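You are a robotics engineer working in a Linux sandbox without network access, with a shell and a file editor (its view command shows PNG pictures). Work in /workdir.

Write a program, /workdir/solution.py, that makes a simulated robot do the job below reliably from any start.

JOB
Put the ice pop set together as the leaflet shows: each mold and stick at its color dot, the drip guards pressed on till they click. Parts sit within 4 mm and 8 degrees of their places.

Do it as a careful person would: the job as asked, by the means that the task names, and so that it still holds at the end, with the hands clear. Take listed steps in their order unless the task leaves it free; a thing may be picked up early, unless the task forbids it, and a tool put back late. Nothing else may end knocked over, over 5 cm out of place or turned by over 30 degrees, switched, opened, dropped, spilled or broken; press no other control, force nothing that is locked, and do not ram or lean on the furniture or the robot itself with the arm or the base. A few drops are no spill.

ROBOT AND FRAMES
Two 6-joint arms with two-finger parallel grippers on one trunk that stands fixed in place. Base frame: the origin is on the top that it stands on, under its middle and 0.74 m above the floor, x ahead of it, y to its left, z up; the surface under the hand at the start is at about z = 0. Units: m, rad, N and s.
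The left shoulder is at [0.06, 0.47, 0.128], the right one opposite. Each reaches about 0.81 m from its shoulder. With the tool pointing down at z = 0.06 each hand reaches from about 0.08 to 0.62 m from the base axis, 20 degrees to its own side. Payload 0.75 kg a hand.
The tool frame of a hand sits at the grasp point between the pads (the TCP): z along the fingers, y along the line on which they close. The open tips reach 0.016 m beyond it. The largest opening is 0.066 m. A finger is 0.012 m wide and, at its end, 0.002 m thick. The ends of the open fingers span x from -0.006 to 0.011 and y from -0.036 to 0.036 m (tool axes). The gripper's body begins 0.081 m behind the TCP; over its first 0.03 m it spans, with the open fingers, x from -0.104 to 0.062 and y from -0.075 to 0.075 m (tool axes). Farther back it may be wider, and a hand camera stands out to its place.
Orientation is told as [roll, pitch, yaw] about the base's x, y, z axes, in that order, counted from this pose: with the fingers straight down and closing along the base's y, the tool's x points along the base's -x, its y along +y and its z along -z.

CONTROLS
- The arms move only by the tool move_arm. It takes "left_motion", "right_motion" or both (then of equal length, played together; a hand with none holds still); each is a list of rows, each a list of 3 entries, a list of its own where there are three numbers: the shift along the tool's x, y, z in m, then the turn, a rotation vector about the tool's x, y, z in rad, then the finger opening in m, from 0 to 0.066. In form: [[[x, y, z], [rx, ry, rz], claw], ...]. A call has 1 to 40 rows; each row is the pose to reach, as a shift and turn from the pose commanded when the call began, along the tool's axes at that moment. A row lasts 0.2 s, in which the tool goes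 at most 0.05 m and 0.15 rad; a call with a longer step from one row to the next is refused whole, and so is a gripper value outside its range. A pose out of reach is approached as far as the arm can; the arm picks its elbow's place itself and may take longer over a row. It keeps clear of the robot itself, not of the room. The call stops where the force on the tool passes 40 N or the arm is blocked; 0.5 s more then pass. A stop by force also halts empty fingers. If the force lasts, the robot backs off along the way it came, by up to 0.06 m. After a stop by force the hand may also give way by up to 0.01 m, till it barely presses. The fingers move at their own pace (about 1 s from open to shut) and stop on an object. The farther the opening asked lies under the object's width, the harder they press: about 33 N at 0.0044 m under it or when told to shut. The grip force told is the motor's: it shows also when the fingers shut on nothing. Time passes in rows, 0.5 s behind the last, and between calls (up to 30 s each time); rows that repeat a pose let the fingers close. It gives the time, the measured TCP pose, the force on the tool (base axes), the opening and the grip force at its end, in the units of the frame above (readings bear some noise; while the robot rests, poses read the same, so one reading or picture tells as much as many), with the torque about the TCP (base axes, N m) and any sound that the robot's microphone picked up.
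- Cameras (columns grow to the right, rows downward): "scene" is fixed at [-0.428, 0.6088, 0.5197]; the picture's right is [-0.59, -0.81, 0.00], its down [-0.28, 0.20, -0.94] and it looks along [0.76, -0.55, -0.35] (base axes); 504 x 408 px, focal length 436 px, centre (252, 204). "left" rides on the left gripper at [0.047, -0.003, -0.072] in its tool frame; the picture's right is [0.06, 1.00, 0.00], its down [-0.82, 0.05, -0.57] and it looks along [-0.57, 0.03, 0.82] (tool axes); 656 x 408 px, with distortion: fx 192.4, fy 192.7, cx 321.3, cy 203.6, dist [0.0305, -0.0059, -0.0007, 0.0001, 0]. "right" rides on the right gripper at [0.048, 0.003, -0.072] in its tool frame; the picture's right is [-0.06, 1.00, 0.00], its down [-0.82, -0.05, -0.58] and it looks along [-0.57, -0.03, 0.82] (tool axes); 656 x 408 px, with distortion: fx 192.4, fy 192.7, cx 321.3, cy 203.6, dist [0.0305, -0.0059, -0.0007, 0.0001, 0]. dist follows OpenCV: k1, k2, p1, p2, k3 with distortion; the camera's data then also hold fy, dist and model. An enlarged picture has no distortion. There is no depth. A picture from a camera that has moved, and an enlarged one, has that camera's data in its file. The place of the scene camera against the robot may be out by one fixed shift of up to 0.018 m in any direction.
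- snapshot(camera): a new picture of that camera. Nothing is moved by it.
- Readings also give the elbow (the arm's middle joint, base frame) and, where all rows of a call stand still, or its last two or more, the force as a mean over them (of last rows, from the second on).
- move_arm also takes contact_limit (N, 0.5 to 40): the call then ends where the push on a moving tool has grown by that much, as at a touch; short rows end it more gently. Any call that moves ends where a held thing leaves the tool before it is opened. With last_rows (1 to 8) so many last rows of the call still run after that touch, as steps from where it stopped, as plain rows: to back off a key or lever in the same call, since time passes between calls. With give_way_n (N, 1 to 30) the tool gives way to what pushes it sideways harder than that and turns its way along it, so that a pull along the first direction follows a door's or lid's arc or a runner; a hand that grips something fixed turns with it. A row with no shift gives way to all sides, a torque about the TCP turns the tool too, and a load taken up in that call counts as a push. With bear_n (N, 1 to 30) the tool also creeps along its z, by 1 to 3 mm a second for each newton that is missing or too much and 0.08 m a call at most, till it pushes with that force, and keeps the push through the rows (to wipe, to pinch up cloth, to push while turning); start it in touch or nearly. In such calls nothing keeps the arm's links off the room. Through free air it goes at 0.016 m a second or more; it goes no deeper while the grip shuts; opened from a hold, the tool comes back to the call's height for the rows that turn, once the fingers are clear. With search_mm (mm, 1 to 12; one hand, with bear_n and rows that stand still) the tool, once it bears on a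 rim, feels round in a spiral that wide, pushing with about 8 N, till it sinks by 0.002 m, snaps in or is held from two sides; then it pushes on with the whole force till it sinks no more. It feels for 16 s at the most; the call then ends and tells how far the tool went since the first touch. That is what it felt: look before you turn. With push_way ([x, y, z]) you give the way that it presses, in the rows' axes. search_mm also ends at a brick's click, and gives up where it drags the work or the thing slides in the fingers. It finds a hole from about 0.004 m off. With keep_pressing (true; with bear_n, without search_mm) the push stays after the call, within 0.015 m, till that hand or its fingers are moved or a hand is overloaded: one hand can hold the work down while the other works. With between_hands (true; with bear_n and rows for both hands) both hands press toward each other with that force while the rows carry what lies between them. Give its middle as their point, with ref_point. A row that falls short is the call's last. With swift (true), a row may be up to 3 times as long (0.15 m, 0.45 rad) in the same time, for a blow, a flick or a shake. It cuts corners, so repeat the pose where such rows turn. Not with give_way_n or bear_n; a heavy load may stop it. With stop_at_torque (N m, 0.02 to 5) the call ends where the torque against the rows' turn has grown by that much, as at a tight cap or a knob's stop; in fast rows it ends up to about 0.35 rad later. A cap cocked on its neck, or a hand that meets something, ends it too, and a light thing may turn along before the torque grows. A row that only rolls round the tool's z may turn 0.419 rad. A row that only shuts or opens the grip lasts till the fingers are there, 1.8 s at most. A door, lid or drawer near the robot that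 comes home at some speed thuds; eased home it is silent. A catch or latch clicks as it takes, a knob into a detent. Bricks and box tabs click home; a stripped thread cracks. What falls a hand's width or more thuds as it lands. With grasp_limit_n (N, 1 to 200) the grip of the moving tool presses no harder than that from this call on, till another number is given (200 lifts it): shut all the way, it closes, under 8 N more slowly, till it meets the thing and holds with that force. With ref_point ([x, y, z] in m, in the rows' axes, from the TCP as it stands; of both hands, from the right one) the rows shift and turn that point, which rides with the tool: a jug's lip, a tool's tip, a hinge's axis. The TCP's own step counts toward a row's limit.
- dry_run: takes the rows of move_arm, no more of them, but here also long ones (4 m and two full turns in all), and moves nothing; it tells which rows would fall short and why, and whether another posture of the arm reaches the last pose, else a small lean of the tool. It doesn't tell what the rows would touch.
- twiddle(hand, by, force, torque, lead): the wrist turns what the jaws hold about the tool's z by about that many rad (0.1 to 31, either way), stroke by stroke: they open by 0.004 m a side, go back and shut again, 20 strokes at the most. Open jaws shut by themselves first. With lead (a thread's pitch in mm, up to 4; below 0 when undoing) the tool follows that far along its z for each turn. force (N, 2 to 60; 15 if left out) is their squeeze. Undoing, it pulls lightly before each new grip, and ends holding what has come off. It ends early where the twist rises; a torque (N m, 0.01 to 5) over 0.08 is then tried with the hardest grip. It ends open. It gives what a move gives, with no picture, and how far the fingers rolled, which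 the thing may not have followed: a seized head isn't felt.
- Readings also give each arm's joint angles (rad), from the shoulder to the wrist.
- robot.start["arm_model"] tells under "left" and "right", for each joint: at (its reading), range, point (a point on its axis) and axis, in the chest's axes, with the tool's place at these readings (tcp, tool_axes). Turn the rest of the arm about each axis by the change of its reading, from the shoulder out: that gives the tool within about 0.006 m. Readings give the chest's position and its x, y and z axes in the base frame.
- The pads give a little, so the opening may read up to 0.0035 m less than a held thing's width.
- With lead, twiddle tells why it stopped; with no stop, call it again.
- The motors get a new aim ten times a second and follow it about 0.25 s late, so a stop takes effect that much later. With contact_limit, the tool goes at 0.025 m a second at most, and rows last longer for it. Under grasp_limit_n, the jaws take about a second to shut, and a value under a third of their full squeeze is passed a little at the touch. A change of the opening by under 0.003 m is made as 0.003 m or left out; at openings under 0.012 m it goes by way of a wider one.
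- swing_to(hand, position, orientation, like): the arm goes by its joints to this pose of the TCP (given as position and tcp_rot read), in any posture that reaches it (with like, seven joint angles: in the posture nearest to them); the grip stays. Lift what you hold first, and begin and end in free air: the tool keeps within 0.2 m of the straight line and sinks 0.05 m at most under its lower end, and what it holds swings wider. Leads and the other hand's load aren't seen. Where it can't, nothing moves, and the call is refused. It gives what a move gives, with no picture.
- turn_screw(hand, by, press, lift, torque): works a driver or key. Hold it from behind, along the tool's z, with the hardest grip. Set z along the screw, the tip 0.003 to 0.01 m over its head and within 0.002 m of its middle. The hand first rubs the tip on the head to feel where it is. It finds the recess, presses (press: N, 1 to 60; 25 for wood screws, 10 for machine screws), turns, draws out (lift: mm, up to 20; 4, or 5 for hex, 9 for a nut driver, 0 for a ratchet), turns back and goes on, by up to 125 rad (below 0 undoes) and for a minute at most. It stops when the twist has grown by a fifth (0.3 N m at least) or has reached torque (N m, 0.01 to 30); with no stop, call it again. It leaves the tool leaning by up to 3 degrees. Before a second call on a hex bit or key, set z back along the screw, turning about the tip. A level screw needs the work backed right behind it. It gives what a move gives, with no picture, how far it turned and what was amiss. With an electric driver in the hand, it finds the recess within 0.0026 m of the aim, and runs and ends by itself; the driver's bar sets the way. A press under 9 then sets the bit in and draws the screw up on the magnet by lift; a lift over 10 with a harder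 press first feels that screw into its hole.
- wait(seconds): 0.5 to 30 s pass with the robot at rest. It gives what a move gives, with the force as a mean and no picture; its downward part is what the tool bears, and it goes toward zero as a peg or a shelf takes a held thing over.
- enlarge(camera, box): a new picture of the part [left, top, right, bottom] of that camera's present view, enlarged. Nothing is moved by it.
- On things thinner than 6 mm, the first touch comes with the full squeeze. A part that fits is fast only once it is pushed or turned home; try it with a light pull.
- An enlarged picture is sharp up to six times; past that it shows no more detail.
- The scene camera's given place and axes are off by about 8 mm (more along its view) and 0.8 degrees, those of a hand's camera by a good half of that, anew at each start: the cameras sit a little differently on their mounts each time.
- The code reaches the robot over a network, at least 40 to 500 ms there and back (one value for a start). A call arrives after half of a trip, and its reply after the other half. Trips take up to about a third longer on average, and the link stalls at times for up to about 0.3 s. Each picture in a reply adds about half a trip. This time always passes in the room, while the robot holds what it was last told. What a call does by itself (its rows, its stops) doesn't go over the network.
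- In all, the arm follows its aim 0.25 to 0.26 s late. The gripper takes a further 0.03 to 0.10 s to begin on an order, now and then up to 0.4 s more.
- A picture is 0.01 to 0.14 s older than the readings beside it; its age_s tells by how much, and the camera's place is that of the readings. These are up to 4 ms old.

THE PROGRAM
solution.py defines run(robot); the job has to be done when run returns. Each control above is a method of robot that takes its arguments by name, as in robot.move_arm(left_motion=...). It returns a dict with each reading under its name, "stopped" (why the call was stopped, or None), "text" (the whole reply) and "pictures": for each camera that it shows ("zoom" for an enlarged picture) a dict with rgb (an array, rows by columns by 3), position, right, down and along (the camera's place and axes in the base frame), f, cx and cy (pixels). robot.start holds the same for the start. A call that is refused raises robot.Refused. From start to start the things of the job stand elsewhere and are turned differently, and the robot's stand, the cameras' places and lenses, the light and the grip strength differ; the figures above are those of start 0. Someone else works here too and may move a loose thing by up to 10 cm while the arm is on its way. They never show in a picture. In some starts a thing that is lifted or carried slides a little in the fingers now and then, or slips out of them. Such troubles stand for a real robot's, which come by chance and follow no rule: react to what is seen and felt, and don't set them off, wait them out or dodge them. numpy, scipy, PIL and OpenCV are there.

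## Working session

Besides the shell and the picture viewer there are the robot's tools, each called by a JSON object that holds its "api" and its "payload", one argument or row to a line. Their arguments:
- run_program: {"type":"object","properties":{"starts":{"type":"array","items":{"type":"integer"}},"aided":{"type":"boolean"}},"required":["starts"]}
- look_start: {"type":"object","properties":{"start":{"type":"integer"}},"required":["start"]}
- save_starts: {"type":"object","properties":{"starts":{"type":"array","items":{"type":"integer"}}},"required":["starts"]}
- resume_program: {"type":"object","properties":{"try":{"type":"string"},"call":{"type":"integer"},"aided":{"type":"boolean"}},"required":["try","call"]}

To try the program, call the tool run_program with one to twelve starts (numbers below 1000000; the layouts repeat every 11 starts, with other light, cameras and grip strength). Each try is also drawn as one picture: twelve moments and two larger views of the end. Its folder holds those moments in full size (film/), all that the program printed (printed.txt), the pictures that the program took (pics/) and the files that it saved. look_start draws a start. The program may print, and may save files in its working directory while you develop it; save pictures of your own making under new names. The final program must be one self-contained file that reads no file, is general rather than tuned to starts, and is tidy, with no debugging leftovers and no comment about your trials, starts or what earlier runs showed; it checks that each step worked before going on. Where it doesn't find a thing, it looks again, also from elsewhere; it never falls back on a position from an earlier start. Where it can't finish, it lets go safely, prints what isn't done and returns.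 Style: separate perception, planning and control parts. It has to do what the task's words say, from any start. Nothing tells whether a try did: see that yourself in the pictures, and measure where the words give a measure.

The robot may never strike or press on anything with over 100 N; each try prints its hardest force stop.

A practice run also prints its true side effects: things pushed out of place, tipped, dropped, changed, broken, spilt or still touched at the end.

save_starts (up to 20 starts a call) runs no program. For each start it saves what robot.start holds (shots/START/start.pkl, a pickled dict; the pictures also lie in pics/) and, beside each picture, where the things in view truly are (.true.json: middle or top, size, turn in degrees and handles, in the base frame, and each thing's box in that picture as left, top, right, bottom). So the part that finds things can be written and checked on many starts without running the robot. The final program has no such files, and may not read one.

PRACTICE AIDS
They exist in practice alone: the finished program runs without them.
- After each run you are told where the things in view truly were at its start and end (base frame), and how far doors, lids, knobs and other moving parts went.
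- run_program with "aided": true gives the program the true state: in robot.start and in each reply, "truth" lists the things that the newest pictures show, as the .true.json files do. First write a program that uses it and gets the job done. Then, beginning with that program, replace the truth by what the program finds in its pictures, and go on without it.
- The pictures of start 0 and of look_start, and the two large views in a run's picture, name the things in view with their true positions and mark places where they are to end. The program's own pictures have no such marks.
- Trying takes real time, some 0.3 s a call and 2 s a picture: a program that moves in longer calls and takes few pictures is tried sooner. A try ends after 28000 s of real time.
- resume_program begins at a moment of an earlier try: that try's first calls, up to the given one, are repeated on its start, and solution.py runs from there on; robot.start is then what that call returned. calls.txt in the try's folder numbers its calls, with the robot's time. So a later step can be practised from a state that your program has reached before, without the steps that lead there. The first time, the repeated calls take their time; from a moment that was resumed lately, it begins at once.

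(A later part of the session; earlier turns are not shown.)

```bash
cd /workdir; cat src/f_planning.py
```

```text
# ---------------------------------------------------------------------------------------------------------------------
# Planning
# ---------------------------------------------------------------------------------------------------------------------

AMPLE = 0.03  # a gap that counts as plenty
OVER_PARTS = 0.145  # a height that clears whatever part stands on the table
APPROACH = 0.045  # the straight stretch before a grip and after a release
HOVER = 0.014  # the height over its entry from which a part goes straight down
PAD = shift(0.003, 0, 0.008)  # the middle of the pads in the tool's frame
TIPS = shift(0.0035, 0, 0.016)
PRESS_OPENING = 0.01
OPEN_HAND = hand_spheres(WIDEST)
OPEN_FINGERS = OPEN_HAND[(OPEN_HAND[:, Z] > -0.1) & (np.abs(OPEN_HAND[:, Y]) > 0.034), :3]


def lowest_point(tools, spheres):
    return (tools[..., Z, :3] @ spheres[:, :3].T - spheres[:, 3]).min(-1) + tools[..., Z, 3]


class Surroundings:
    """What one arm has to keep clear of. Its hand, with what that holds, is given as spheres in the tool's frame."""

    def __init__(self, calibration, blocks, ground):
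        self.calibration, self.ground = calibration, ground
        self.blocks = FIXED_BLOCKS + list(blocks)

    def block_gaps(self, points, radii, blocks=None):
        """For each row of spheres the least gap to the table or a block, up to what counts as ample."""
        radii = np.broadcast_to(radii, points.shape[:-1]).ravel()
        flat = points.reshape(-1, 3)
        gaps = np.minimum(flat[:, Z] - radii, AMPLE) if blocks is None else np.full(len(flat), AMPLE)
        lowest = np.argsort(flat[:, Z])
        x, y, z = flat[lowest].T.copy()
        for block in blocks or self.blocks:
            centre, extent = block.pose[:3, 3], np.abs(block.pose[:3, :3]) @ block.half + radii.max(initial=0) + AMPLE
            below = slice(np.searchsorted(z, centre[Z] + extent[Z]))
            near = lowest[below][(np.abs(x[below] - centre[X]) < extent[X]) & (np.abs(y[below] - centre[Y]) < extent[Y])]
            gaps[near] = np.minimum(gaps[near], block.distance(flat[near]) - radii[near])
        return gaps.reshape(points.shape[:-1]).min(-1)

    def clearance(self, joints, spheres):
        """The least gap of arm and hand in each of these postures."""
        gaps = [np.zeros(0)]
        for first in range(0, joints.size // 6, 500):
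            _, upper, fore, _, _, _, tool = self.calibration.links(joints.reshape(-1, 6)[first:first + 500])
            arm = np.concatenate([place_points(upper, np.linspace((0, 0, 0.2), (0, 0, 0.3), 3)),
                                  place_points(fore, np.linspace((0, 0, 0), (FOREARM, 0, 0), 8))], 1)
            hand = place_points(tool, spheres[:, :3])
            body = place_points(invert(fore) @ tool, BODY_POINTS[BODY_POINTS[:, Z] > -0.14])
            body[..., X] -= np.clip(body[..., X], 0, FOREARM)
            gaps.append(np.min([self.block_gaps(hand, spheres[:, 3]), self.block_gaps(arm, 0.045),
                                2 * self.block_gaps(place_points(tool, OPEN_FINGERS), 0.0, KEEP_OUT),
                                (self.ground.gaps(hand) - spheres[:, 3]).min(-1), 2 * (length(body).min(-1) - 0.035)], 0))
        return np.concatenate(gaps).reshape(joints.shape[:-1])

    def postures(self, tools, gap):
        """The joint angles for those of the tool poses that the open hand can take, high over the parts."""
        joints = self.calibration.joints(tools[lowest_point(tools, OPEN_HAND) > OVER_PARTS])
        joints = joints[joint_room(joints) > 0.1]
        return joints[self.clearance(joints, OPEN_HAND) > gap]

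    def drawbacks(self, way, spheres, costs):
        """Adds to the costs how awkward it is to visit these tool poses in turn; infinite where it cannot be done."""
        tools = np.stack(np.broadcast_arrays(*way), -3)
        lean = np.arccos(np.clip(-tools[..., 0, Z, Z], -1, 1))
        costs = np.where(lean < 70 * DEG, costs + 0.6 * lean, np.inf)
        able = np.isfinite(costs)
        joints = self.calibration.joints(tools[able])
        room = joint_room(joints).min(-1)
        fine = (room > 0.05) & (np.ptp(joints, axis=1).max(-1) < 1.2) & (lowest_point(tools[able][:, 0], spheres) > 0)
        gaps = np.zeros(len(joints))
        gaps[fine] = self.clearance(joints[fine], spheres).min(-1)
        costs[able] += np.where(gaps > 0.3 * MM, 200 * np.maximum(0.005 - gaps, 0) + 20 * np.maximum(0.015 - gaps, 0)
                                + 3 * np.maximum(0.3 - room, 0), np.inf)
        return costs

    def route(self, start, goal, spheres):
        """Joint angles that lead from one posture to another and keep clear, by way of a third if need be; else None."""
        path = self.arch(start, goal, spheres, 80)
        if path is None:
            stops = high_postures(self)
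            for stop in stops[np.argsort(length(stops - start) + length(stops - goal))][:60:4]:
                legs = [self.arch(start, stop, spheres, 12), self.arch(stop, goal, spheres, 12)]
                if legs[0] is not None and legs[1] is not None:
                    return np.vstack(legs)
        return path

    def arch(self, start, goal, spheres, attempts):
        """An arch of joint angles between two postures that keeps clear, and over the parts if it can; else None."""
        ends = np.array([start, goal])
        tools = self.calibration.tool(ends)
        motion = jacobian(self.calibration.side, ends) * np.array([1, 1, 1, 0.15, 0.15, 0.15])[:, None]
        spread = np.swapaxes(motion, 1, 2) @ np.linalg.inv(motion @ np.swapaxes(motion, 1, 2) + 0.002 * np.eye(6))
        share = np.linspace(0, 1, 14 + int(np.abs(goal - start).max() / 0.06))[:, None]
        end_gaps, end_heights = self.clearance(ends, spheres) - 2 * MM, lowest_point(tools, spheres) - 0.01
        wanted = np.minimum((end_gaps + 0.05 * np.hstack([share, 1 - share])).min(1), 0.02)
        random, options = np.random.default_rng(0), []
        for attempt in range(attempts):
            rise = np.zeros((2, 6))
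            rise[:, Z] = 0.04 * attempt if attempt < 8 else random.uniform(0, 0.35, 2)
            if attempt >= 8:
                rise[:, :2] = random.normal(0, 0.0014 * attempt, (2, 2))
            inner = np.clip(ends + (spread @ rise[..., None])[..., 0], JOINT_LOW + 0.03, JOINT_HIGH - 0.03)
            path = ((1 - share) ** 3 * start + 3 * share * (1 - share) ** 2 * inner[0]
                    + 3 * share ** 2 * (1 - share) * inner[1] + share ** 3 * goal)
            along, gaps = self.calibration.tool(path), self.clearance(path, spheres)
            heights = np.minimum((end_heights + 0.7 * length(along[:, None, :2, 3] - tools[:, :2, 3])).min(1), OVER_PARTS)
            if gaps.min() > min(0, *end_gaps) and joint_room(path).min() > min(0, *joint_room(ends) - 0.05):
                options.append((max(0, *wanted - gaps) + 0.2 * max(0, *heights - lowest_point(along, spheres)), path))
            if options and min(flaw for flaw, _ in options) <= 2e-4 * max(attempt - 7, 0):
                break
        return min(options, key=lambda option: option[0])[1] if options else None


def arm_blocks(calibration, joints):
    """An arm at rest as obstacles for the other one."""
    shoulder, upper, fore, _, wrist, _, tool = calibration.links(joints)
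    bend = (upper @ shift(0, 0, UPPER_ARM[Z] + 0.03))[:3, 3]
    return [Block.rod(shoulder[:3, 3], bend, 0.06), Block.rod(fore[:3, 3], wrist[:3, 3], 0.06),
            Block(tool @ shift(-0.028, 0, -0.115), (0.11, 0.1, 0.14))]


def high_postures(around):
    """Postures with the hand pointing down from over everything, spread over the arm's half of the table."""
    outward = np.sign(SHOULDER[around.calibration.side][Y])
    x, y, roll = combinations(np.arange(-0.2, 0.55, 0.075), outward * np.arange(0, 0.7, 0.075), np.arange(8) * 45 * DEG)
    return around.postures(shift(x, y, TALLEST + 0.045) @ turn(Z, roll) @ POINTING_DOWN, 0.02)


def home_posture(around):
    """Where an arm waits out of the way of the other."""
    postures = high_postures(around)
    aside = length(around.calibration.tool(postures)[:, :2, 3] - SHOULDER[around.calibration.side][:2] - (0.2, 0))
    return postures[np.argmin(aside + 0.02 * np.abs(postures[:, 5]))]


def survey_postures(around, present, sample, views, focus):
    """The postures whose views add much to the views so far, the best first; a sample view tells what they show."""
    cells = CELLS[::5, ::5][around.ground.inward[::5, ::5] > -0.08]
    reaches = {side: length(cells[:, :2] - SHOULDER[side][:2]) for side in SIDES}
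    reach = reaches[around.calibration.side]
    cells = cells[(reach > 0.11) & (reach < 0.65) & (reach <= np.min(list(reaches.values()), 0))]
    times = sum((cells_shown(view, cells) for view in views), np.zeros(len(cells)))
    worth = np.maximum(1 - 0.65 * times, 0) * (5 * CELL) ** 2
    if focus is not None:
        worth *= 1 + 10 * np.exp(-(length(cells[:, :2] - focus[:2]) / 0.15) ** 2)
    postures = high_postures(around)
    gains = cells_shown(sample, place_points(sample.camera @ invert(around.calibration.camera(postures)), cells)) @ worth
    order = np.argsort(-gains / (3 + np.abs(postures - present).max(1)))
    return postures[order[gains[order] > 0.008]]


def viewing_postures(around, target, distances):
    """Postures all round that have a point in that part of the hand camera's picture which the fingers leave free."""
    distance, lean, heading, roll = combinations(distances, np.array([0, 20, 38, 52]) * DEG, np.arange(8) * 45 * DEG,
                                                 np.arange(12) * 30 * DEG)
    tools = (shift(*target) @ turn(Z, heading) @ turn(Y, lean) @ turn(Z, roll - heading) @ POINTING_DOWN
             @ shift(-0.03, 0, -distance))
    return around.postures(tools[(lean > 0) | (heading == 0)], 0.02)


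def calibration_postures(around, stand, count):
    """The postures whose views of the stand together tell the most about the arm's errors."""
    postures = viewing_postures(around, stand[:3, 3], (0.17, 0.23, 0.29))
    slopes = around.calibration.sensitivity(postures, stand) / Sighting.NOISE[:, None]
    gains, chosen = np.swapaxes(slopes, 1, 2) @ slopes, []
    information = np.diag(np.r_[Calibration.SPREAD, 0.01, 0.01, 0.05] ** -2.0)
    for _ in range(min(count, len(postures))):
        best = np.argmax(np.linalg.slogdet(information + gains)[1])
        information, gains[best] = information + gains[best], 0
        chosen.append(postures[best])
    return chosen


def inspection_postures(around, present, spot, views):
    """Postures with a close and free view of a spot from another side than these views, the best first."""
    postures = viewing_postures(around, spot, max(OVER_PARTS + 0.02 - spot[Z], 0.1) + np.array([0, 0.035, 0.07]))
    if not len(postures):
        return postures
    rays = around.calibration.camera(postures)[:, :3, 3] - spot
    blocked = around.block_gaps(spot + rays[:, None] * np.linspace(0.2, 1, 12)[:, None], 0.0) < 0.01
    alike = sum(unit(rays) @ unit(view.camera[:3, 3] - spot) > np.cos(30 * DEG) for view in views)
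    return postures[np.argsort(0.3 * np.abs(postures - present).max(1) + 6 * length(rays) + 2 * blocked + 3 * alike)]


def grasps_of(shape):
    """For each of the two ways across a part: its width, tool poses in its frame, and their costs."""
    step, sets = STEPS[shape], []
    height, aside, setback, lean, flip = combinations(step.grips, step.asides, step.setbacks, np.array(step.leans) * DEG, (0, np.pi))
    blocks = Part(shape, WHITE, np.eye(4)).blocks()
    for across, heading, cost in ((X, np.pi / 2, 0.0), (Y, 0.0, step.wide_cost)):
        poses = (turn(Z, heading + flip) @ shift(aside * shape.half[1 - across], 0, height) @ turn(Y, -lean)
                 @ POINTING_DOWN @ invert(PAD) @ shift(z=-setback))
        body = place_points(poses, BODY_POINTS).reshape(-1, 3)
        tips = place_points(poses @ TIPS, np.outer((-0.005, 0, 0.005), (1, 0, 0))).reshape(-1, 3)
        body_gap, tip_gap = [np.min([block.distance(points) for block in blocks], 0).reshape(len(poses), -1).min(1)
                             for points in (body, tips)]
        free = (body_gap > 0.012) & ((tip_gap < -0.0028) | (setback < 0.004))
        costs = cost + np.abs(aside) + 50 * setback + 20 * (step.grips[0] - height) + 0.3 * np.maximum(-np.sin(lean), 0)
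        sets.append((2 * shape.half[across], poses[free], costs[free]))
    return sets


GRASPS = {shape: grasps_of(shape) for shape in STEPS}


def opening_for(width):
    return min(width + 0.012, WIDEST)


def lookout(shape, depth, tool):
    """The tool's pose from which the camera shows both the held part and where it is to go."""
    aside, above = STEPS[shape].lookout
    return shift(z=depth + above) @ tool @ shift(-aside)


@dataclass
class Place:
    """Where a part can be let go: on a base at a slot or, without a base, on the table."""
    offset: np.ndarray
    base: Part = None
    depth: float = 0.0
    drop: float = 0.0

    @property
    def pose(self):
        return self.offset if self.base is None else self.base.pose @ self.offset


@dataclass
class Transfer:
    """A part's way toward a slot in one hand: straight there, or to a rest on the table."""
    part: Part
    slot: int
    side: str
    width: float
    grasp: np.ndarray
    rest: Place
    cost: float
    attempts: int = 0


class Planner:
    """Chooses arms, grips and places."""
    EASY = 3.0  # a cost up to which no other way is sought
    DETOUR = 1.0
    DEAD_END = 12.0  # the cost of a rest from which no single transfer leads on

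    def __init__(self, scene, calibrations):
        self.scene, self.calibrations, self.homes = scene, calibrations, {}
        self.random, self.troubles = np.random.default_rng(0), 0

    def surroundings(self, side, *without, other_joints=None):
        other = SIDES[1 - SIDES.index(side)]
        other_arm = arm_blocks(self.calibrations[other], self.homes[other] if other_joints is None else other_joints)
        return Surroundings(self.calibrations[side], self.scene.blocks(*without) + other_arm, self.scene.ground)

    def whim(self, costs):
        """Varies the costs after troubles, so that the same thing is not tried over and over."""
        return costs + self.random.uniform(0, 0.3 * min(self.troubles, 4), np.shape(costs))

    def seats(self, shape, slot):
        step, base = STEPS[shape], self.scene.seated(STEPS[shape].base, slot)
        return [Place(seat_on_base(shape, slot) @ shift(z=drop) @ turn(Z, flip), base, step.depth - drop, drop)
                for drop in step.drops for flip in (0, np.pi) if base]

    def rests(self, shape, near, way):
        axis, angle = way
        return [Place(shift(*spot) @ turn(Z, heading * DEG) @ shape.resting(turn(axis, angle * DEG)))
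                for spot in self.scene.free_spots(near, 8) for heading in range(0, 360, 30)]

    def pick_costs(self, side, part, poses, width, grasps, costs):
        """The costs of gripping a part in each of the poses (rows) with each of the grasps (columns)."""
        tools = poses[:, None] @ grasps
        way = [tools, tools @ shift(z=-APPROACH), shift(z=STEPS[part.shape].lift) @ tools]
        return self.surroundings(side, part).drawbacks(way, hand_spheres(opening_for(width)), costs)

    def put_costs(self, side, part, places, width, grasps, costs):
        """The costs of setting a part down in each of the places (rows) with each of the grasps (columns)."""
        tools = np.array([place.pose for place in places])[:, None] @ grasps
        depths, drops = np.array([[(place.depth, place.drop)] for place in places]).transpose(2, 0, 1)
        way = [tools, tools @ shift(z=-APPROACH), shift(z=depths + HOVER) @ tools, lookout(part.shape, depths, tools)]
        return self.surroundings(side, part).drawbacks(way, hand_spheres(opening_for(width)), costs + 40 * drops)

    def legs(self, part, slot):
        """For each arm and way across the part: the grasps with their costs where it lies and at its seat."""
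        for side, (width, grasps, costs) in itertools.product(SIDES, GRASPS[part.shape]):
            yield (side, width, grasps, self.pick_costs(side, part, part.pose[None], width, grasps, self.whim(costs))[0],
                   self.put_costs(side, part, self.seats(part.shape, slot), width, grasps, costs).min(0))

    def direct(self, part, slot):
        options = []
        for side, width, grasps, pick, put in self.legs(part, slot):
            best = np.argmin(pick + put)
            options.append(Transfer(part, slot, side, width, grasps[best], None, pick[best] + put[best]))
        return min(options, key=lambda option: option.cost)

    def detour(self, part, slot):
        """The first half of the best way by a rest on the table."""
        legs, options = list(self.legs(part, slot)), []
        for way in STEPS[part.shape].rests:
            rests = self.rests(part.shape, (part.pose[:3, 3] + self.scene.seat(part.shape, slot)[:3, 3]) / 2, way)
            if not rests or any(option.cost < self.DEAD_END / 2 for option in options):
                break
            poses = np.array([rest.pose for rest in rests])
            onward = self.DEAD_END - 2 * poses[:, Z, Z]
            for side, width, grasps, _, put in legs:
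                best = np.argsort(put)[:16]
                onward = np.minimum(onward, self.pick_costs(side, part, poses, width, grasps[best], put[best]).min(1))
            for side, width, grasps, pick, _ in legs:
                best = np.argsort(pick)[:40]
                costs = self.put_costs(side, part, rests, width, grasps[best], pick[best] + self.DETOUR + onward[:, None] / 2)
                row, column = np.unravel_index(np.argmin(costs), costs.shape)
                options.append(Transfer(part, slot, side, width, grasps[best[column]], rests[row], costs[row, column]))
        return options

    def next_transfer(self, shape):
        """The most awkward of the easy transfers, as it would only get harder; failing that the best of all, or None."""
        tasks = [[(part, slot) for part in self.scene.parts
                  if part.shape is shape and part.colour == self.scene.colour(shape, slot) and not part.fixed]
                 for slot in self.scene.open_seats(shape)]
        options = [min((self.direct(*task) for task in choices), key=lambda option: option.cost)
                   for choices in tasks if choices]
        if any(option.cost < self.EASY for option in options):
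            return max((option for option in options if option.cost < self.EASY), key=lambda option: option.cost)
        for task in itertools.chain(*tasks):
            options += self.detour(*task)
            if min(option.cost for option in options) < self.DEAD_END / 2:
                break
        return min((option for option in options if np.isfinite(option.cost)), key=lambda option: option.cost, default=None)

    def place_for(self, transfer, seat_allowed):
        """The best place for a held part, as it sits in the hand: its seat, the planned rest or any other; or None."""
        part = transfer.part
        choices = [self.seats(part.shape, transfer.slot)] if seat_allowed and transfer.rest is None else []
        choices += [[transfer.rest]] if transfer.rest else []
        choices = itertools.chain(choices, (self.rests(part.shape, self.scene.stand.pose[:3, 3], way)
                                            for way in STEPS[part.shape].rests))
        for places in filter(None, choices):
            costs = self.put_costs(transfer.side, part, places, transfer.width, transfer.grasp[None], 0.0)[:, 0]
            if np.isfinite(costs.min()):
                return places[np.argmin(costs)]
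        return None

    def press(self, guard, handy):
        """An arm and a pose of its tool in the guard's frame with the fingertips on the guard's floor, or None."""
        heading, lean = combinations(np.arange(4) * np.pi / 2, np.array([0, -12, 12, -24, 24]) * DEG)
        poses = (shift(z=TRAY_FLOOR + 0.0065 * np.abs(np.sin(lean))) @ turn(Z, heading) @ turn(Y, lean)
                 @ POINTING_DOWN @ invert(TIPS))
        way = [guard.pose @ poses, shift(z=APPROACH) @ guard.pose @ poses]
        costs = np.array([self.surroundings(side, guard).drawbacks(way, hand_spheres(PRESS_OPENING),
                                                                   self.whim(np.abs(lean) + 0.4 * (side != handy)))
                          for side in SIDES])
        side, best = np.unravel_index(np.argmin(costs), costs.shape)
        return (SIDES[side], poses[best]) if np.isfinite(costs.min()) else None
```

```bash
cd /workdir; cat src/h_control.py
```

```text
# ---------------------------------------------------------------------------------------------------------------------
# Control
# ---------------------------------------------------------------------------------------------------------------------


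class Trouble(Exception):
    """A step did not work out."""


class NoWay(Trouble):
    """An arm cannot get to a posture."""


class Play:
    """Learns how far each joint's aim has to lead the joint, against its sag and against its friction.

    A joint's lead is: a local bias + a constant + sag * load + heading * (friction + growth * |load|).
    """

    def __init__(self, side):
        self.side = side
        self.terms = np.zeros((6, 5))
        self.terms[:, 1:] = 1e-3 * np.array([(0, 0, 2.7, 0), (-3, -3.4, 9, 1.4), (-4, 0, 5.5, 0),
                                             (0, -13, 1.5, 0), (0, -2, 2, 0), (0, 0, 3, 0)])
        spread = np.array([[1, 2, 0, 1, 0], [3, 5, 1, 4, 0.6], [2, 5, 1, 3, 0.6],
                           [1, 2, 2, 1, 0], [2, 3, 2, 2, 0], [1, 2, 0, 2, 0]]) * 1e-3
        self.doubt = spread[:, :, None] ** 2 * np.eye(5)
        self.noise = np.array([0.7, 1.5, 1.5, 1, 1.5, 1]) * 1e-3

    def factors(self, joints, heading):
        load = gravity_load(self.side, joints)
        return np.stack(np.broadcast_arrays(1.0, 1.0, load, heading, heading * np.abs(load)), -1)

    def lead(self, joints, heading):
        return (self.factors(joints, heading) * self.terms).sum(-1)

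    def learn(self, joints, heading, miss, travel):
        """Takes in by how much the joints missed their goal at the end of a move."""
        fading = np.exp(-travel / 0.5)
        self.terms[:, 0] *= fading
        self.doubt[:, 0, :] *= fading
        self.doubt[:, :, 0] *= fading
        self.doubt[:, 0, 0] += self.noise ** 2 * (2 * (1 - fading ** 2) + 0.3)
        factors = self.factors(joints, heading)
        for joint in np.flatnonzero(heading):
            link = self.doubt[joint] @ factors[joint]
            expected = factors[joint] @ link + self.noise[joint] ** 2
            gain = link / max(expected, miss[joint] ** 2 / 6)
            self.terms[joint] += gain * miss[joint]
            self.doubt[joint] -= np.outer(gain, link)


class Link:
    """The calls to the robot and its newest readings."""

    def __init__(self, robot):
        self.robot, self.readings = robot, robot.start

    def call(self, name, **arguments):
        reply = getattr(self.robot, name)(**arguments)
        if "left_position" in reply:
            self.readings = reply
        return reply


class Arm:
    """Moves one arm by its joint angles as they read."""
    STIFFNESS = np.array([300, 400, 300, 80, 90, 50])

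    def __init__(self, link, side):
        self.link, self.side, self.play = link, side, Play(side)
        mount = invert(self.read_pose()) @ camera_pose(link.readings["pictures"][side])
        self.calibration = Calibration(side, mount, Palette())
        self.opening, self.aim, self.heading, self.snaps = WIDEST, None, np.zeros(6), 0

    def read(self, name):
        return np.array(self.link.readings[f"{self.side}_{name}"])

    def read_pose(self):
        return make_pose(Rotation.from_euler("xyz", self.read("tcp_rot")).as_matrix(), self.read("position")) @ POINTING_DOWN

    def joints(self):
        """The joint readings, which are rounded, refined by the reading of the tool's pose."""
        joints = self.read("joint angles")[[0, 1, 3, 4, 5, 6]] * JOINT_SIGNS[self.side]
        read, tool, weights = self.read_pose(), tool_pose(self.side, joints), np.array([5, 5, 5, 1, 1, 1])
        motion = jacobian(self.side, joints) * weights[:, None]
        miss = np.r_[read[:3, 3] - tool[:3, 3], to_twist(read @ invert(tool))[3:]] * weights
        return joints + np.linalg.solve(motion.T @ motion + np.eye(6), motion.T @ miss)

    def tool(self):
        return self.calibration.tool(self.joints())

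    def anchor(self):
        """Sets the commanded pose, from which all rows count, to a known one that holds the arm where it is."""
        joints = self.joints()
        self.aim, self.heading = tool_pose(self.side, joints + self.play.lead(joints, 0)), np.zeros(6)
        angles = Rotation.from_matrix((self.aim @ POINTING_DOWN)[:3, :3]).as_euler("xyz")
        try:
            self.link.call("swing_to", hand=self.side, position=self.aim[:3, 3].tolist(), orientation=angles.tolist(),
                           like=self.read("joint angles").tolist())
        except self.link.robot.Refused:
            self.aim = self.read_pose()

    def send(self, aims):
        """Plays a row for each of these joint aims."""
        if self.aim is None:
            self.anchor()
        poses = [self.aim]
        for pose in tool_pose(self.side, aims):
            distance, angle = apart(poses[-1], pose)
            count = 1 + int(max(distance / 0.047, angle / 0.14))
            poses.extend(blend(poses[-1], pose, np.arange(1, count + 1) / count))
        for first in range(1, len(poses), 40):
            twists = to_twist(invert(self.aim) @ np.array(poses[first:first + 40]))
            rows = [[twist[:3].tolist(), twist[3:].tolist(), self.opening] for twist in twists]
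            reply = self.link.call("move_arm", **{f"{self.side}_motion": rows})
            self.aim = self.aim @ from_twist(twists[-1])
            self.snaps += any(sound in str(reply.get("heard")) for sound in ("snap", "click"))
            if reply["stopped"] or "short by" in reply["text"]:
                self.aim = None
                raise Trouble(f"the {self.side} arm stopped: {reply['stopped'] or 'out of reach'}")

    def follow(self, path, step=0.035, free=True, onward=False):
        """Follows joint angles, about a step a row, to a halt.

        In free air it learns from how it ends. If it is to go onward, the aims stay against the joints' friction.
        """
        start = self.joints()
        path = np.vstack([start, path])
        tools = tool_pose(self.side, path)
        distance, angle = apart(tools[:-1], tools[1:])
        progress = np.concatenate([[0], np.cumsum(np.maximum(distance / step, angle / min(0.125, 6 * step)) + 1e-9)])
        pace = np.cumsum([0.6] + [1] * int(progress[-1]) + [0.5, 0.15])
        goals = np.stack([np.interp(pace / pace[-1] * progress[-1], progress, angles) for angles in path.T], -1)
        goals, here, headings = np.vstack([goals] + 2 * [goals[-1]]), start, [self.heading]
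        for goal in goals:
            moves = np.abs(goal - here) > 4e-4
            headings.append(np.where(moves, np.sign(goal - here), headings[-1]))
            here = np.where(moves, goal, here)
        aims = goals + self.play.lead(goals, np.array(headings[1:]))
        self.send(aims if onward else np.vstack([aims, goals[-1] + self.play.lead(goals[-1], 0)]))
        self.heading = headings[-1] * onward
        if free:
            self.play.learn(goals[-1], headings[-1], goals[-1] - self.joints(), length(goals[-1] - start))

    def glide(self, tool, step=0.008, free=True, onward=True):
        """Takes the tool straight to a pose."""
        distance, angle = apart(self.tool(), tool)
        path = self.calibration.joints(blend(self.tool(), tool, np.linspace(0, 1, 2 + int(max(distance / 0.005, angle / 0.03)))))
        if joint_room(path).min() < -0.02 or np.abs(np.diff(path, axis=0)).max() > 0.3:
            raise Trouble(f"the {self.side} arm cannot reach that far")
        self.follow(path[1:], step, free, onward)

    def line_up(self, tool, point):
        """Takes the tool down to just over a pose, till a point of its frame is well in line."""
        for gap in (HOVER, 0.01, 0.007, 0.005, 0.0038, 0.0028):
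            self.glide(shift(z=gap) @ tool)
            if gap < 0.006 and length((place_points(self.tool(), point[None]) - place_points(tool, point[None]))[0, :2]) < 0.45 * MM:
                break

    def lower(self, tool, depth):
        """Takes the tool down the last stretch to a pose; it must not lag behind."""
        for height in sorted({max(depth - 0.005, 0), max(depth - 0.015, 0), 0}, reverse=True):
            self.glide(shift(z=height) @ tool, step=0.004, free=False)
            if self.tool()[Z, 3] - tool[Z, 3] - height > 0.003:
                raise Trouble("the part does not go in")

    def press(self, most):
        """Presses the fingertips straight down, harder and harder, till something snaps; tells whether it did."""
        joints, snaps = self.joints(), self.snaps
        tips = (tool_pose(self.side, joints) @ TIPS)[:3, 3]
        leverage, aim = jacobian(self.side, joints, tips)[:3].T, joints + self.play.lead(joints, self.heading)
        push = np.zeros(3)
        while self.snaps == snaps and self.read("wrist_force")[Z] < most and push[Z] > -2 * most:
            drift = (tool_pose(self.side, self.joints()) @ TIPS)[:3, 3] - tips
            push -= (*np.clip(500 * drift[:2], -2, 2), np.clip(0.4 * (most - self.read("wrist_force")[Z]), 1.5, 8))
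            self.send(np.array([aim + leverage @ push / self.STIFFNESS] * 2))
        return self.snaps > snaps

    def grip(self, opening):
        self.opening = float(opening)
        self.link.call("move_arm", **{f"{self.side}_motion": [[[0, 0, 0], [0, 0, 0], self.opening]]})

    def look(self, box=NEAR_BOX):
        reply = self.link.call("enlarge", camera=self.side, box=list(box))
        return View(reply["pictures"]["zoom"], self.calibration, self.joints(), float(self.read("opening")))


class Arms:
    """Both arms: one is out at a time, while the other waits at its home."""

    def __init__(self, robot):
        link = Link(robot)
        self.by_side = {side: Arm(link, side) for side in SIDES}
        self.scene, self.carried = Scene(), None
        self.planner = Planner(self.scene, {arm.side: arm.calibration for arm in self})

    def __iter__(self):
        return iter(self.by_side.values())

    def other(self, arm):
        return next(other for other in self if other is not arm)

    def holds(self, arm):
        return self.carried is not None and self.carried.side == arm.side

    def move(self, arm, joints, opening=WIDEST):
        """Takes an arm to a posture, clear of everything; empty fingers open as told."""
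        if self.holds(arm):
            part = self.carried.part
            load = Part(part.shape, part.colour, invert(self.carried.grasp)).spheres()
            spheres = np.vstack([hand_spheres(self.carried.width), load])
        else:
            spheres, arm.opening = hand_spheres(opening), opening
        around = self.planner.surroundings(arm.side, other_joints=self.other(arm).joints())
        path = around.route(arm.joints(), joints, spheres) if joint_room(joints) > 0 else None
        if path is None:
            raise NoWay(f"the {arm.side} arm has no free way")
        arm.follow(path)

    def park(self, arm):
        if np.abs(arm.joints() - self.planner.homes[arm.side]).max() > 0.1:
            self.move(arm, self.planner.homes[arm.side])

    def go(self, arm, joints, opening=WIDEST):
        self.park(self.other(arm))
        self.move(arm, joints, opening)

    def go_to_any(self, arm, postures):
        """Takes an arm to the first of these postures that it can get to; tells whether there was one."""
        for _ in range(4):
            if len(postures):
                try:
                    self.go(arm, postures[0])
                    return True
                except NoWay:
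                    postures = postures[np.abs(postures - postures[0])[:, :3].max(1) > 0.4]
        return False
```

```bash
cd /workdir; cat src/j_job.py
```

```text
# ---------------------------------------------------------------------------------------------------------------------
# The job
# ---------------------------------------------------------------------------------------------------------------------


class Scout:
    """Takes the cameras round to map the table, to calibrate the arms and to find the parts."""

    def __init__(self, arms):
        self.arms, self.scene, self.planner = arms, arms.scene, arms.planner
        self.views = []  # those since something last moved
        self.map_views, self.samples, self.mapping, self.focus, self.lost = [], {}, True, None, {}

    def look(self, arm, box=NEAR_BOX):
        view = arm.look(box)
        self.views.append(view)
        if self.mapping:
            self.map_views.append(view)
        if box == WIDE_BOX:
            self.samples[arm.side] = view
        return view

    def chart(self, finger_margin=1.5 * MM):
        """Draws the map anew, with the colours and the cameras' places as they are now known."""
        for arm in self.arms:
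            arm.calibration.palette = Palette([view for view in self.map_views if view.calibration is arm.calibration])
        for view in self.map_views:
            view.update(finger_margin)
        self.scene.ground = Ground(self.map_views, self.scene.first_seen)

    def choose_homes(self):
        for arm in self.arms:
            self.planner.homes[arm.side] = home_posture(Surroundings(arm.calibration, [], self.scene.ground))

    def map_table(self):
        for arm in self.arms:
            self.look(arm, WIDE_BOX)
        self.chart(5 * MM)
        self.choose_homes()
        for _ in self.survey(list(self.views)):
            self.chart(5 * MM)

    def by_nearness(self, point):
        return sorted(self.arms, key=lambda arm: length(SHOULDER[arm.side] - point))

    def survey(self, views):
        """Adds wide views to these till they cover the table; yields after each."""
        for arm in self.arms if self.focus is None else self.by_nearness(self.focus):
            for _ in range(12):
                around = self.planner.surroundings(arm.side)
                if not self.arms.go_to_any(arm, survey_postures(around, arm.joints(), self.samples[arm.side], views, self.focus)):
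                    break
                views.append(self.look(arm, WIDE_BOX))
                yield

    def calibrate(self):
        """Calibrates both arms on views of the stand, and reads its dots."""
        stand, sightings = self.scene.stand, []
        self.scene.first_seen = [Part(STAND, WHITE, stand.pose)]
        self.chart(5 * MM)
        for arm in self.by_nearness(self.views[-1].camera[:3, 3]):
            postures = calibration_postures(self.planner.surroundings(arm.side), stand.pose, 7)
            while postures:
                postures.sort(key=lambda posture: -np.abs(posture - arm.joints()).max())
                if not self.arms.go_to_any(arm, postures.pop()[None]):
                    continue
                view = self.look(arm)
                view.update(5 * MM)
                fit = sight_stand(view, stand.pose)
                if fit.quality <= 0.65:
                    fit = seek_stand(view, CELLS[length(CELLS - stand.pose[:3, 3]) < 0.1])
                if fit.quality > 0.65:
                    sightings.append(Sighting(view, fit))
                    stand.pose = calibrate([each.calibration for each in self.arms], sightings)
            if sum(sighting.view.calibration is arm.calibration and sighting.misfit < 6 for sighting in sightings) < 4:
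                self.lose(stand)
                raise Trouble("the views of the stand do not agree")
        self.scene.first_seen = [Part(STAND, WHITE, stand.pose)]
        self.chart()
        self.choose_homes()
        self.scene.dots = read_dots(stand.pose, [sighting.view for sighting in sightings])

    def close_views(self, spot, count):
        """So many close views of a spot from different sides, recent ones as far as there are any."""
        views = []
        for view in self.views[::-1]:
            ray = view.camera[:3, 3] - spot
            shown = view.locate(spot + rounded_outline(0.035, 0.035, 0.035, 0, 2))[2].all() and length(ray) < 0.3
            if shown and all(unit(ray) @ unit(other.camera[:3, 3] - spot) < np.cos(22 * DEG) for other in views):
                views.append(view)
        for arm in self.by_nearness(spot):
            while len(views) < count:
                if not self.arms.go_to_any(arm, inspection_postures(self.planner.surroundings(arm.side), arm.joints(), spot, views)):
                    break
                views.append(self.look(arm))
        return views[:max(count, 3)]

    def examine(self, shape, colour, spot):
        """The pose of such a part at a spot, if close views show one."""
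        for count, least in ((2, 0.78), (3, 0.73), (4, 0.68)):
            finder = Finder(shape, colour, self.close_views(spot, count), self.scene.parts)
            spots = finder.spots(self.scene.supports(shape, spot, 0.08))
            if not spots:
                break
            spot = spots[0]
            fit = finder.identify(self.scene.supports(shape), spot)
            if fit.quality > least and fit.agreement > 0.45 and fit.support > 60:
                return fit.pose
            if fit.agreement < 0.4:
                break
        return None

    def find_stand(self):
        """Looks for the stand in the views so far, then from close by, then in a new survey."""
        def seek(spot, views):
            outline = spot + rounded_outline(0.1, 0.1, 0.1, 0)
            views = sorted(views, key=lambda view: length(view.camera[:3, 3] - spot) - view.locate(outline)[2].mean())
            return max((seek_stand(view, self.scene.supports(STAND, spot, 0.1)) for view in views[:2]),
                       key=lambda fit: fit.quality, default=Fit(None))

        if not self.views:
            list(self.survey([]))
        spots = Finder(STAND, WHITE, self.views).spots(self.scene.supports(STAND))[:8]
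        for fit in itertools.chain((seek(spot, self.views) for spot in spots),
                                   (seek(spot, self.close_views(spot, 2)) for spot in spots[:4])):
            if fit.quality > 0.72 and fit.support > 150:
                return self.scene.add(Part(STAND, WHITE, fit.pose))
        self.views = []
        raise Trouble("the stand is nowhere to be seen")

    def find(self, shape, colour, rounds=2):
        """Looks for a part where it was lost, in the recent views and then, round after round, all over the table."""
        if (shape, colour) in self.lost and self.take_in(shape, colour, self.lost.pop((shape, colour))):
            return True
        for round_ in range(rounds + 1):
            if round_:
                self.views = []
            tried = []
            for _ in self.survey([]) if round_ else [None] * bool(self.views):
                for spot in Finder(shape, colour, self.views, self.scene.parts).spots(self.scene.supports(shape))[:3]:
                    if all(length(spot - other) > 0.02 for other in tried):
                        tried.append(spot)
                        if self.take_in(shape, colour, spot):
                            return True
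        return False

    def take_in(self, shape, colour, spot):
        pose = self.examine(shape, colour, spot)
        if pose is not None:
            self.scene.add(Part(shape, colour, pose))
            self.scene.first_seen.append(Part(shape, colour, pose))
        return pose is not None

    def take_stock(self, shapes, rounds):
        """Finds the missing parts of these shapes."""
        missing = [(shape, colour) for shape in shapes for colour in self.scene.missing(shape)]
        if any([self.find(shape, colour, rounds) for shape, colour in missing]):
            self.scene.ground = Ground(self.map_views, self.scene.first_seen)

    def lose(self, part):
        """Forgets a part that is not where it was thought to be, and all views that may show it there."""
        self.scene.forget(part)
        self.views, self.focus = [], part.pose[:3, 3]
        self.lost[part.shape, part.colour] = self.focus

    def confirm(self, part, view, held=()):
        """Refines a part's pose in a view; if it is not there, that is trouble."""
        fit = refit(part, view, [other for other in self.scene.others(part) if other.shape is not STAND] + list(held))
        if fit.quality < 0.55 or fit.filled < 0.4:
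            self.lose(part)
            raise Trouble(f"the {describe(part.shape, part.colour)} is not where it was")
        self.scene.move(part, fit.pose)


class Worker:
    """Picks parts up, sets them down and presses guards home."""

    def __init__(self, arms, scout):
        self.arms, self.scout, self.scene, self.planner = arms, scout, arms.scene, arms.planner

    def pick(self, transfer):
        arm, part = self.arms.by_side[transfer.side], transfer.part
        planned = part.pose
        self.arms.go(arm, arm.calibration.joints(planned @ transfer.grasp @ shift(z=-APPROACH)), opening_for(transfer.width))
        self.scout.confirm(part, arm.look())
        cost = self.planner.pick_costs(arm.side, part, part.pose[None], transfer.width, transfer.grasp[None], 0.0)
        if not sits(part.pose, planned, 5 * MM, 7 * DEG) or np.isinf(cost).all():
            return
        self.scout.views, self.scout.mapping = [], False
        try:
            for gap in (0.03, 0.008, 0.0):
                arm.glide(part.pose @ transfer.grasp @ shift(z=-gap), free=gap > 0)
            arm.grip(0)
            if not 0.7 * transfer.width < arm.read("opening") < transfer.width + 0.003:
                raise Trouble(f"the fingers missed the {describe(part.shape, part.colour)}")
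        except Trouble:
            self.let_go(arm, opening_for(transfer.width))
            self.scout.lose(part)
            raise
        self.scene.forget(part)
        self.arms.carried = transfer
        arm.glide(shift(z=STEPS[part.shape].lift) @ arm.tool(), step=0.005)
        self.check_hold()

    def let_go(self, arm, opening):
        arm.grip(opening)
        arm.glide(arm.tool() @ shift(z=-APPROACH), onward=False)

    def check_hold(self):
        """Notices if the held part has slipped out."""
        transfer = self.arms.carried
        arm = self.arms.by_side[transfer.side]
        if arm.read("opening") < 0.7 * transfer.width:
            self.arms.carried, self.scout.views, self.scout.focus = None, [], arm.tool()[:3, 3]
            raise Trouble(f"the {describe(transfer.part.shape, transfer.part.colour)} slipped out")

    def measure_hold(self, arm, hiders=()):
        """Finds how the part sits in the hand; returns the view."""
        self.check_hold()
        transfer, view = self.arms.carried, arm.look()
        part, tool = transfer.part, arm.calibration.tool(view.joints)
        part.pose = tool @ invert(transfer.grasp)
        fit = fit_in_hand(view, part, tool @ PAD, hiders)
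        if fit.quality < 0.5:
            raise Trouble(f"the {describe(part.shape, part.colour)} does not show well in the hand")
        part.pose, transfer.grasp = fit.pose, invert(fit.pose) @ tool
        return view

    def check_place(self, place, view, part):
        if place.base is None:
            ring = place.pose[:3, 3] * (1, 1, 0) + np.vstack([rounded_outline(r, r, r, 0) for r in (0.02, 0.04)])
            labels = labels_at(view, unexplained(view, [part]), ring)
            if (labels >= RED).sum() > 2:
                self.scene.ground.bare[length(CELLS - place.pose[:3, 3]) < 0.08] = 0
                self.arms.carried.rest = None
                raise Trouble("the place on the table is taken")
        else:
            for base in dict.fromkeys([self.scene.stand, place.base]):
                self.scout.confirm(base, view, [part])

    def unload(self):
        """Brings the held part to its place; if that keeps failing, to a rest on the table."""
        transfer = self.arms.carried
        transfer.attempts += 1
        place = self.planner.place_for(transfer, seat_allowed=transfer.attempts <= 5)
        if place is None or transfer.attempts > 7:
            self.give_up_part()
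        else:
            self.put(place)

    def put(self, place):
        transfer = self.arms.carried
        arm, part, planned = self.arms.by_side[transfer.side], transfer.part, place.pose @ transfer.grasp
        self.arms.go(arm, arm.calibration.joints(lookout(part.shape, place.depth, planned)))
        self.check_place(place, self.measure_hold(arm), part)
        tool, foot = place.pose @ transfer.grasp, shift(z=-part.shape.half[Z])
        if not sits(tool, planned, 8 * MM, 6 * DEG):
            return
        self.scout.views = []
        try:
            arm.line_up(shift(z=place.depth) @ tool, (invert(transfer.grasp) @ foot)[:3, 3])
            self.measure_hold(arm)
            if place.base and length((invert(place.pose) @ part.pose @ foot)[:2, 3] / STEPS[part.shape].leeway) > 1:
                raise Trouble(f"the {describe(part.shape, part.colour)} is not in line")
            arm.lower(tool, place.depth)
            self.measure_hold(arm, self.scene.parts)
            if not sits(part.pose, place.pose, 3 * MM, 5 * DEG):
                raise Trouble(f"the {describe(part.shape, part.colour)} does not sit right")
        except Trouble:
            arm.glide(shift(z=max(tool[Z, 3] + place.depth + HOVER - arm.tool()[Z, 3], 0)) @ arm.tool(), step=0.005)
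            raise
        part.pose, self.arms.carried = shift(z=-place.drop) @ part.pose, None
        self.scene.add(part)
        self.scene.clicked -= {transfer.slot} if part.shape is GUARD and place.base else set()
        self.let_go(arm, opening_for(transfer.width))
        self.scout.confirm(part, arm.look())

    def press(self, slot, handy):
        guard = self.scene.seated(GUARD, slot)
        plan = self.planner.press(guard, handy)
        if plan is None:
            raise Trouble("no hand can press the guard")
        arm, touch = self.arms.by_side[plan[0]], plan[1]
        self.arms.go(arm, arm.calibration.joints(shift(z=APPROACH) @ guard.pose @ touch), PRESS_OPENING)
        view = arm.look()
        for part in (self.scene.stand, guard):
            self.scout.confirm(part, view)
        try:
            for gap in (0.014, 0.004, -0.0005):
                arm.glide(shift(z=gap) @ guard.pose @ touch, free=gap > 0)
            if not arm.press(PRESS_FORCE):
                raise Trouble("the guard did not click")
            self.scene.clicked.add(slot)
        finally:
            arm.glide(shift(z=APPROACH) @ guard.pose @ touch, onward=False)

    def give_up_part(self):
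        """Lowers what is held onto the nearest bare place and lets go of it."""
        transfer = self.arms.carried
        arm = self.arms.by_side[transfer.side]
        tool, load = arm.tool(), Part(transfer.part.shape, WHITE, invert(transfer.grasp)).spheres()
        height = lowest_point(tool, np.vstack([load, hand_spheres(transfer.width)]))
        for spot in self.scene.free_spots(tool[:3, 3], 8):
            low = shift(*(spot[:2] - tool[:2, 3]), -height) @ tool
            if joint_room(arm.calibration.joints(shift(z=np.array([0, 0.05])) @ low)).min() > 0.05:
                self.arms.go(arm, arm.calibration.joints(shift(z=0.05) @ low))
                arm.glide(low, free=False)
                self.arms.carried, self.scout.views, self.scout.focus = None, [], spot
                self.scout.lost[transfer.part.shape, transfer.part.colour] = spot
                return self.let_go(arm, opening_for(transfer.width))
        raise Trouble("there is no place to set the part down")


PRESS_FORCE = 35.0


def describe(shape, colour):
    return f"{COLOUR_NAMES[colour]} {shape.name}" if colour in COLOUR_NAMES else shape.name


class Job:
    """Goes through the leaflet's steps, always on from what is known to be done."""
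    MOST_MOVES, MOST_TROUBLES = 120, 25

    def __init__(self, robot):
        self.arms = Arms(robot)
        self.scene, self.planner = self.arms.scene, self.arms.planner
        self.scout = Scout(self.arms)
        self.worker = Worker(self.arms, self.scout)
        self.mapped, self.checked, self.handy, self.presses = False, False, SIDES[0], [0] * 4

    def unfinished(self, shape):
        return [slot for slot in range(4) if not self.scene.seated(shape, slot)]

    def advance(self):
        """Does the next thing; tells whether there is any point in going on."""
        scene = self.scene
        if not self.mapped:
            self.scout.map_table()
            self.mapped = True
        if scene.stand is None:
            self.scout.find_stand()
        if not scene.dots:
            self.scout.calibrate()
        if self.scout.mapping:
            self.scout.take_stock((MOLD, STICK, GUARD), rounds=0)
        if self.arms.carried:
            self.worker.unload()
            return True
        for slot in range(4):
            if scene.seated(GUARD, slot) and slot not in scene.clicked and self.presses[slot] < 3:
                self.presses[slot] += 1
                self.worker.press(slot, self.handy)
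                return True
        for shape in STEPS:
            if self.unfinished(shape):
                self.checked = False
                self.scout.take_stock([shape], rounds=2)
                transfer = self.planner.next_transfer(shape)
                if transfer is not None:
                    self.handy = transfer.side
                    self.worker.pick(transfer)
                return transfer is not None or not self.unfinished(shape)
        self.checked, checked = True, self.checked
        if not checked:
            self.check_set()
        return not checked

    def check_set(self):
        """Looks the finished set over."""
        view = self.scout.close_views(self.scene.stand.pose[:3, 3] + (0, 0, 0.09), 1)[0]
        for part in [self.scene.stand] + [part for part in self.scene.parts if part.shape is STICK]:
            if view.locate(place_points(part.pose, part.shape.corners))[2].mean() > 0.9:
                self.scout.confirm(part, view)

    def assemble(self):
        for _ in range(self.MOST_MOVES):
            try:
                if self.arms.carried:
                    self.arms.by_side[self.arms.carried.side].grip(0)
                    self.worker.check_hold()
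                if self.planner.troubles >= self.MOST_TROUBLES or not self.advance():
                    break
            except Trouble as trouble:
                print(f"Trouble: {trouble}.")
                self.planner.troubles += 1

    def withdraw(self):
        """Sets down what is still held and takes both hands clear."""
        steps = [self.worker.give_up_part] if self.arms.carried else []
        for step in steps + [lambda arm=arm: self.arms.park(arm) for arm in self.arms if self.planner.homes]:
            try:
                step()
            except Trouble as trouble:
                print(f"Trouble: {trouble}.")

    def shortfalls(self):
        if self.scene.stand is None or not self.scene.dots:
            return ["the stand was not found"]
        names = [COLOUR_NAMES[colour] for colour in self.scene.dots]
        return ([f"no {shape.name} sits at the {names[slot]} dot" for shape in STEPS for slot in self.unfinished(shape)]
                + [f"no click was heard at the {names[slot]} dot" for slot in range(4) if slot not in self.scene.clicked])


def run(robot):
    job = Job(robot)
    job.assemble()
    job.withdraw()
    shortfalls = job.shortfalls()
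    print(f"Not done: {'; '.join(shortfalls)}." if shortfalls else "The ice pop set is put together.")
```

```bash
cd /workdir/dev; cat v.py st1.py ed.py all.sh ../mk.sh; sed -n '/^class Run/,$p' rl.py; cat replay.py
```

```text
"""v.py RUN scale WxH cols call[:kind[:name]]... -> overlays of the recorded fits"""
import sys,rl,sol as S,numpy as np
from sol import *
from plot import grid
R=rl.Run(sys.argv[1]); sc=float(sys.argv[2]); crop=tuple(map(int,sys.argv[3].split('x'))) if 'x' in sys.argv[3] else None; ims=[]
for a in sys.argv[5:]:
    if '/' in a: R=rl.Run(a.split('/')[0]); a=a.split('/')[1]
    c,*k=a.split(':'); ns=R.at(int(c),*(k[:1]),*k[1:]) if k and k[0] else R.at(int(c))
    items=[(R.part(n['part']).shape,n['pose']) for n in ns]
    for v in R.open(ns[-1])[0]: ims.append(rl.text((rl.draw(v,items,sc,crop) if crop else rl.draw(v,items,sc)[:,int(200*sc):int(470*sc)] if sys.argv[3]=="c" else rl.draw(v,items,sc)),a+' q%.2f'%ns[-1]['q']))
grid(ims,int(sys.argv[4]),'/workdir/pics/a.png')
"""per placement attempt: estimated against true offsets"""
import sys,rl,sol as S,numpy as np,glob,os,re
from sol import *
def nearest(R,call,name,p):
    for c in range(call,max(call-3,0),-1):
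        T=R.truth(c,name) if isinstance(R.L[c][2],dict) else []
        T=[t for t in T if 'board' not in t['name']]
        if T:
            t=min(T,key=lambda t:length(np.array(t['centre'])-p))
            if length(np.array(t['centre'])-p)<.02: return t
def lastt(R,call,name):
    for c in range(call,0,-1):
        T=R.truth(c,name) if isinstance(R.L[c][2],dict) else []
        if T: return T[0]
want=sys.argv[1]
for run in sorted(sum((glob.glob(f'/workdir/runs/{a}*') for a in sys.argv[2:]),[])):
    R=rl.Run(os.path.basename(run)+'/'[:0]) if 0 else None
    name=os.path.basename(run); R=rl.Run.__new__(rl.Run); R.run=name; import pickle; R.L=pickle.load(open(run+'/log.pkl','rb')); R.notes=pickle.load(open(run+'/notes.pkl','rb'))
    lines=open(run+'/trace.txt').read().split('\n'); nxt={}
    for i,l in enumerate(lines):
        m=re.match(r' *\d+ #(\d+) +in hand',l)
        if m: nxt[int(m[1])]=lines[i+1]
    H=[n for n in R.notes if n['kind'] in('hand','refit')]; stand=None; first=None
    for i,n in enumerate(H):
        if n['kind']=='refit' and n['part'][0]=='stand': stand=n
        if n['kind']!='hand' or n['part'][0]!=want or stand is None: continue
        prev=H[i-1]
        if not(prev['kind']=='refit' and prev['call']==stand['call'] and n['call']-stand['call']<12): continue
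        P=n['pose']; t=nearest(R,n['call'],want,P[:3,3]); ts=lastt(R,n['call'],'stand')
        if t is None: continue
        St=levelled(stand['pose'],.009); rel=invert(St)@P; foot=(rel@shift(z=-{'mold':.0445,'stick':.056,'drip guard':.009}[want]))[:3,3]; k=np.argmin(np.abs(SLOT_X-rel[0,3])); c=np.array([SLOT_X[k],SLOT_Y,0])
        Tt=shift(*ts['centre'])@turn(Z,heading_of(St)); trel=invert(Tt)@shift(*t['centre']); tl=np.degrees(rel[:2,2]); lean=np.degrees(np.arcsin((invert(P)@n['pads'])[2,0]))
        o=nxt.get(n['call'],''); o=o[9:].split()[-1] if o.startswith('Trouble') else 'ok'
        t2=nearest(R,n['call']+1,want,P[:3,3])
        f=lambda v:' '.join('%4.1f'%(1000*x) for x in v)
        print(name[-7:].strip('_'),'#%d'%n['call'],n['views'][0]['side'][0],'lean %3.0f w%2.0f'%(lean,n['views'][0]['opening']*1000),'| est c',f((rel[:3,3]-c)[:2]),'tilt %4.1f %4.1f'%tuple(tl),'| true c',f((trel[:3,3]-c)[:2]),'tilt',t['tilt'],'| err',f((rel-trel)[:3,3]),o)
def edit(p,*pairs):
    p='/workdir/'+p; s=open(p).read()
    for a,b in pairs:
        if isinstance(a,tuple): i=s.index(a[0]); j=s.index(a[1],i) if a[1] else len(s); s=s[:i]+b+s[j:]
        else:
            assert s.count(a)>=1,(p,a); s=s.replace(a,b)
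    open(p,'w').write(s)
#!/bin/bash
# all.sh tag "options" starts...
export OMP_NUM_THREADS=1 OPENBLAS_NUM_THREADS=1; tag=$1; opt=$2; shift; shift; mkdir -p out
printf '%s\n' "$@" | xargs -P 2 -I{} sh -c "timeout 900 python sim.py {} $opt > out/$tag{}.txt 2>&1"
for n in "$@"; do echo "== $n"; grep -E "Trouble|RESULT|Not done|Error|SLIPS|MOVED" out/$tag$n.txt | sed 's/np.float64//g' | cut -c1-200 | uniq -c | tail -8; done
#!/bin/bash
# traced dev build
cd /workdir; python build.py dev dev/trace_hooks.py dev/x_trace.py "$@"
class Run:
    """a traced real run: notes with their views and parts, rebuilt with the present code"""
    def __init__(s,run):
        s.run=run=os.path.basename(sorted(glob.glob(f'/workdir/runs/{run}*'))[0]); s.L=load(run); s.notes=pickle.load(open(f'/workdir/runs/{run}/notes.pkl','rb')); st=s.L[0][2]
        s.mount={h:S.invert(readpose(st,h))@S.camera_pose(st['pictures'][h]) for h in S.SIDES}
    def view(s,d):
        pal=S.Palette(); pal.table,pal.white=d['table'],d['white']
        v=S.View(picture(s.run,s.L,d['call']),S.Calibration(d['side'],s.mount[d['side']],pal,d['errors']),d['joints'],d['opening']); v.call=d['call']; return v
    def part(s,p): return S.Part({x.name:x for x in (S.STAND,S.MOLD,S.GUARD,S.STICK)}[p[0]],*p[1:])
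    def open(s,n): return [s.view(d) for d in n['views']],s.part(n['part']),[s.part(p) for p in n['known']]
    def at(s,call,kind=None,name=None): return [n for n in s.notes if n['call']==call and kind in(None,n['kind']) and name in(None,n['part'][0])]
    def truth(s,call,name): return [t for t in s.L[call][2].get('truth') or [] if name in t['name']]
"""replays a real run with the code it ran (or with the present one while the calls agree); stores each fit with its view.
usage: replay.py RUN [last call]  -> runs/RUN/fits.pkl (list of dict(call,kind,shape,colour,prior,pose,q,side,joints,opening,errors,known))"""
import sys, pickle, numpy as np, types, rl
class End(BaseException): pass
class Refused(Exception): pass
class Replay:
    Refused=Refused
    def __init__(s,run,last=10**9): s.run=run; s.L=rl.load(run); s.i=0; s.last=last; s.start=s.full(0)
    def full(s,i):
        r=dict(s.L[i][2]); r['pictures']={c:rl.picture(s.run,s.L,i,c) for c in r.get('pictures',{})}; return r
    def __getattr__(s,name):
        def call(**k):
            s.i+=1
            if s.i>=len(s.L) or s.i>s.last: raise End()
            n,kk,r=s.L[s.i]
            if n!=name or list(k)!=list(kk): print('DIVERGES at',s.i,n,name); raise End()
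            if isinstance(r,str): raise Refused(r)
            return s.full(s.i)
        return call
def module(run):
    text=open(f'/workdir/runs/{run}/solution.py').read().split('\ndef install(')[0]; M=types.ModuleType('ran'); sys.modules['ran']=M; exec(compile(text,'ran','exec'),vars(M)); return M
if __name__=='__main__':
    import trace_hooks, io, contextlib
    run=sys.argv[1]; M=module(run); R=Replay(run)
    class Rec:
        notes=[]
        @property
        def log(s): return range(R.i+1)
    M.REC=Rec(); trace_hooks.install(M,lambda:0)
    try:
        with contextlib.redirect_stdout(io.StringIO()) as out: M.run(R)
    except End: pass
    print(R.i,len(R.L),out.getvalue()[-300:]); pickle.dump(Rec.notes,open(f'/workdir/runs/{run}/notes.pkl','wb'))
```

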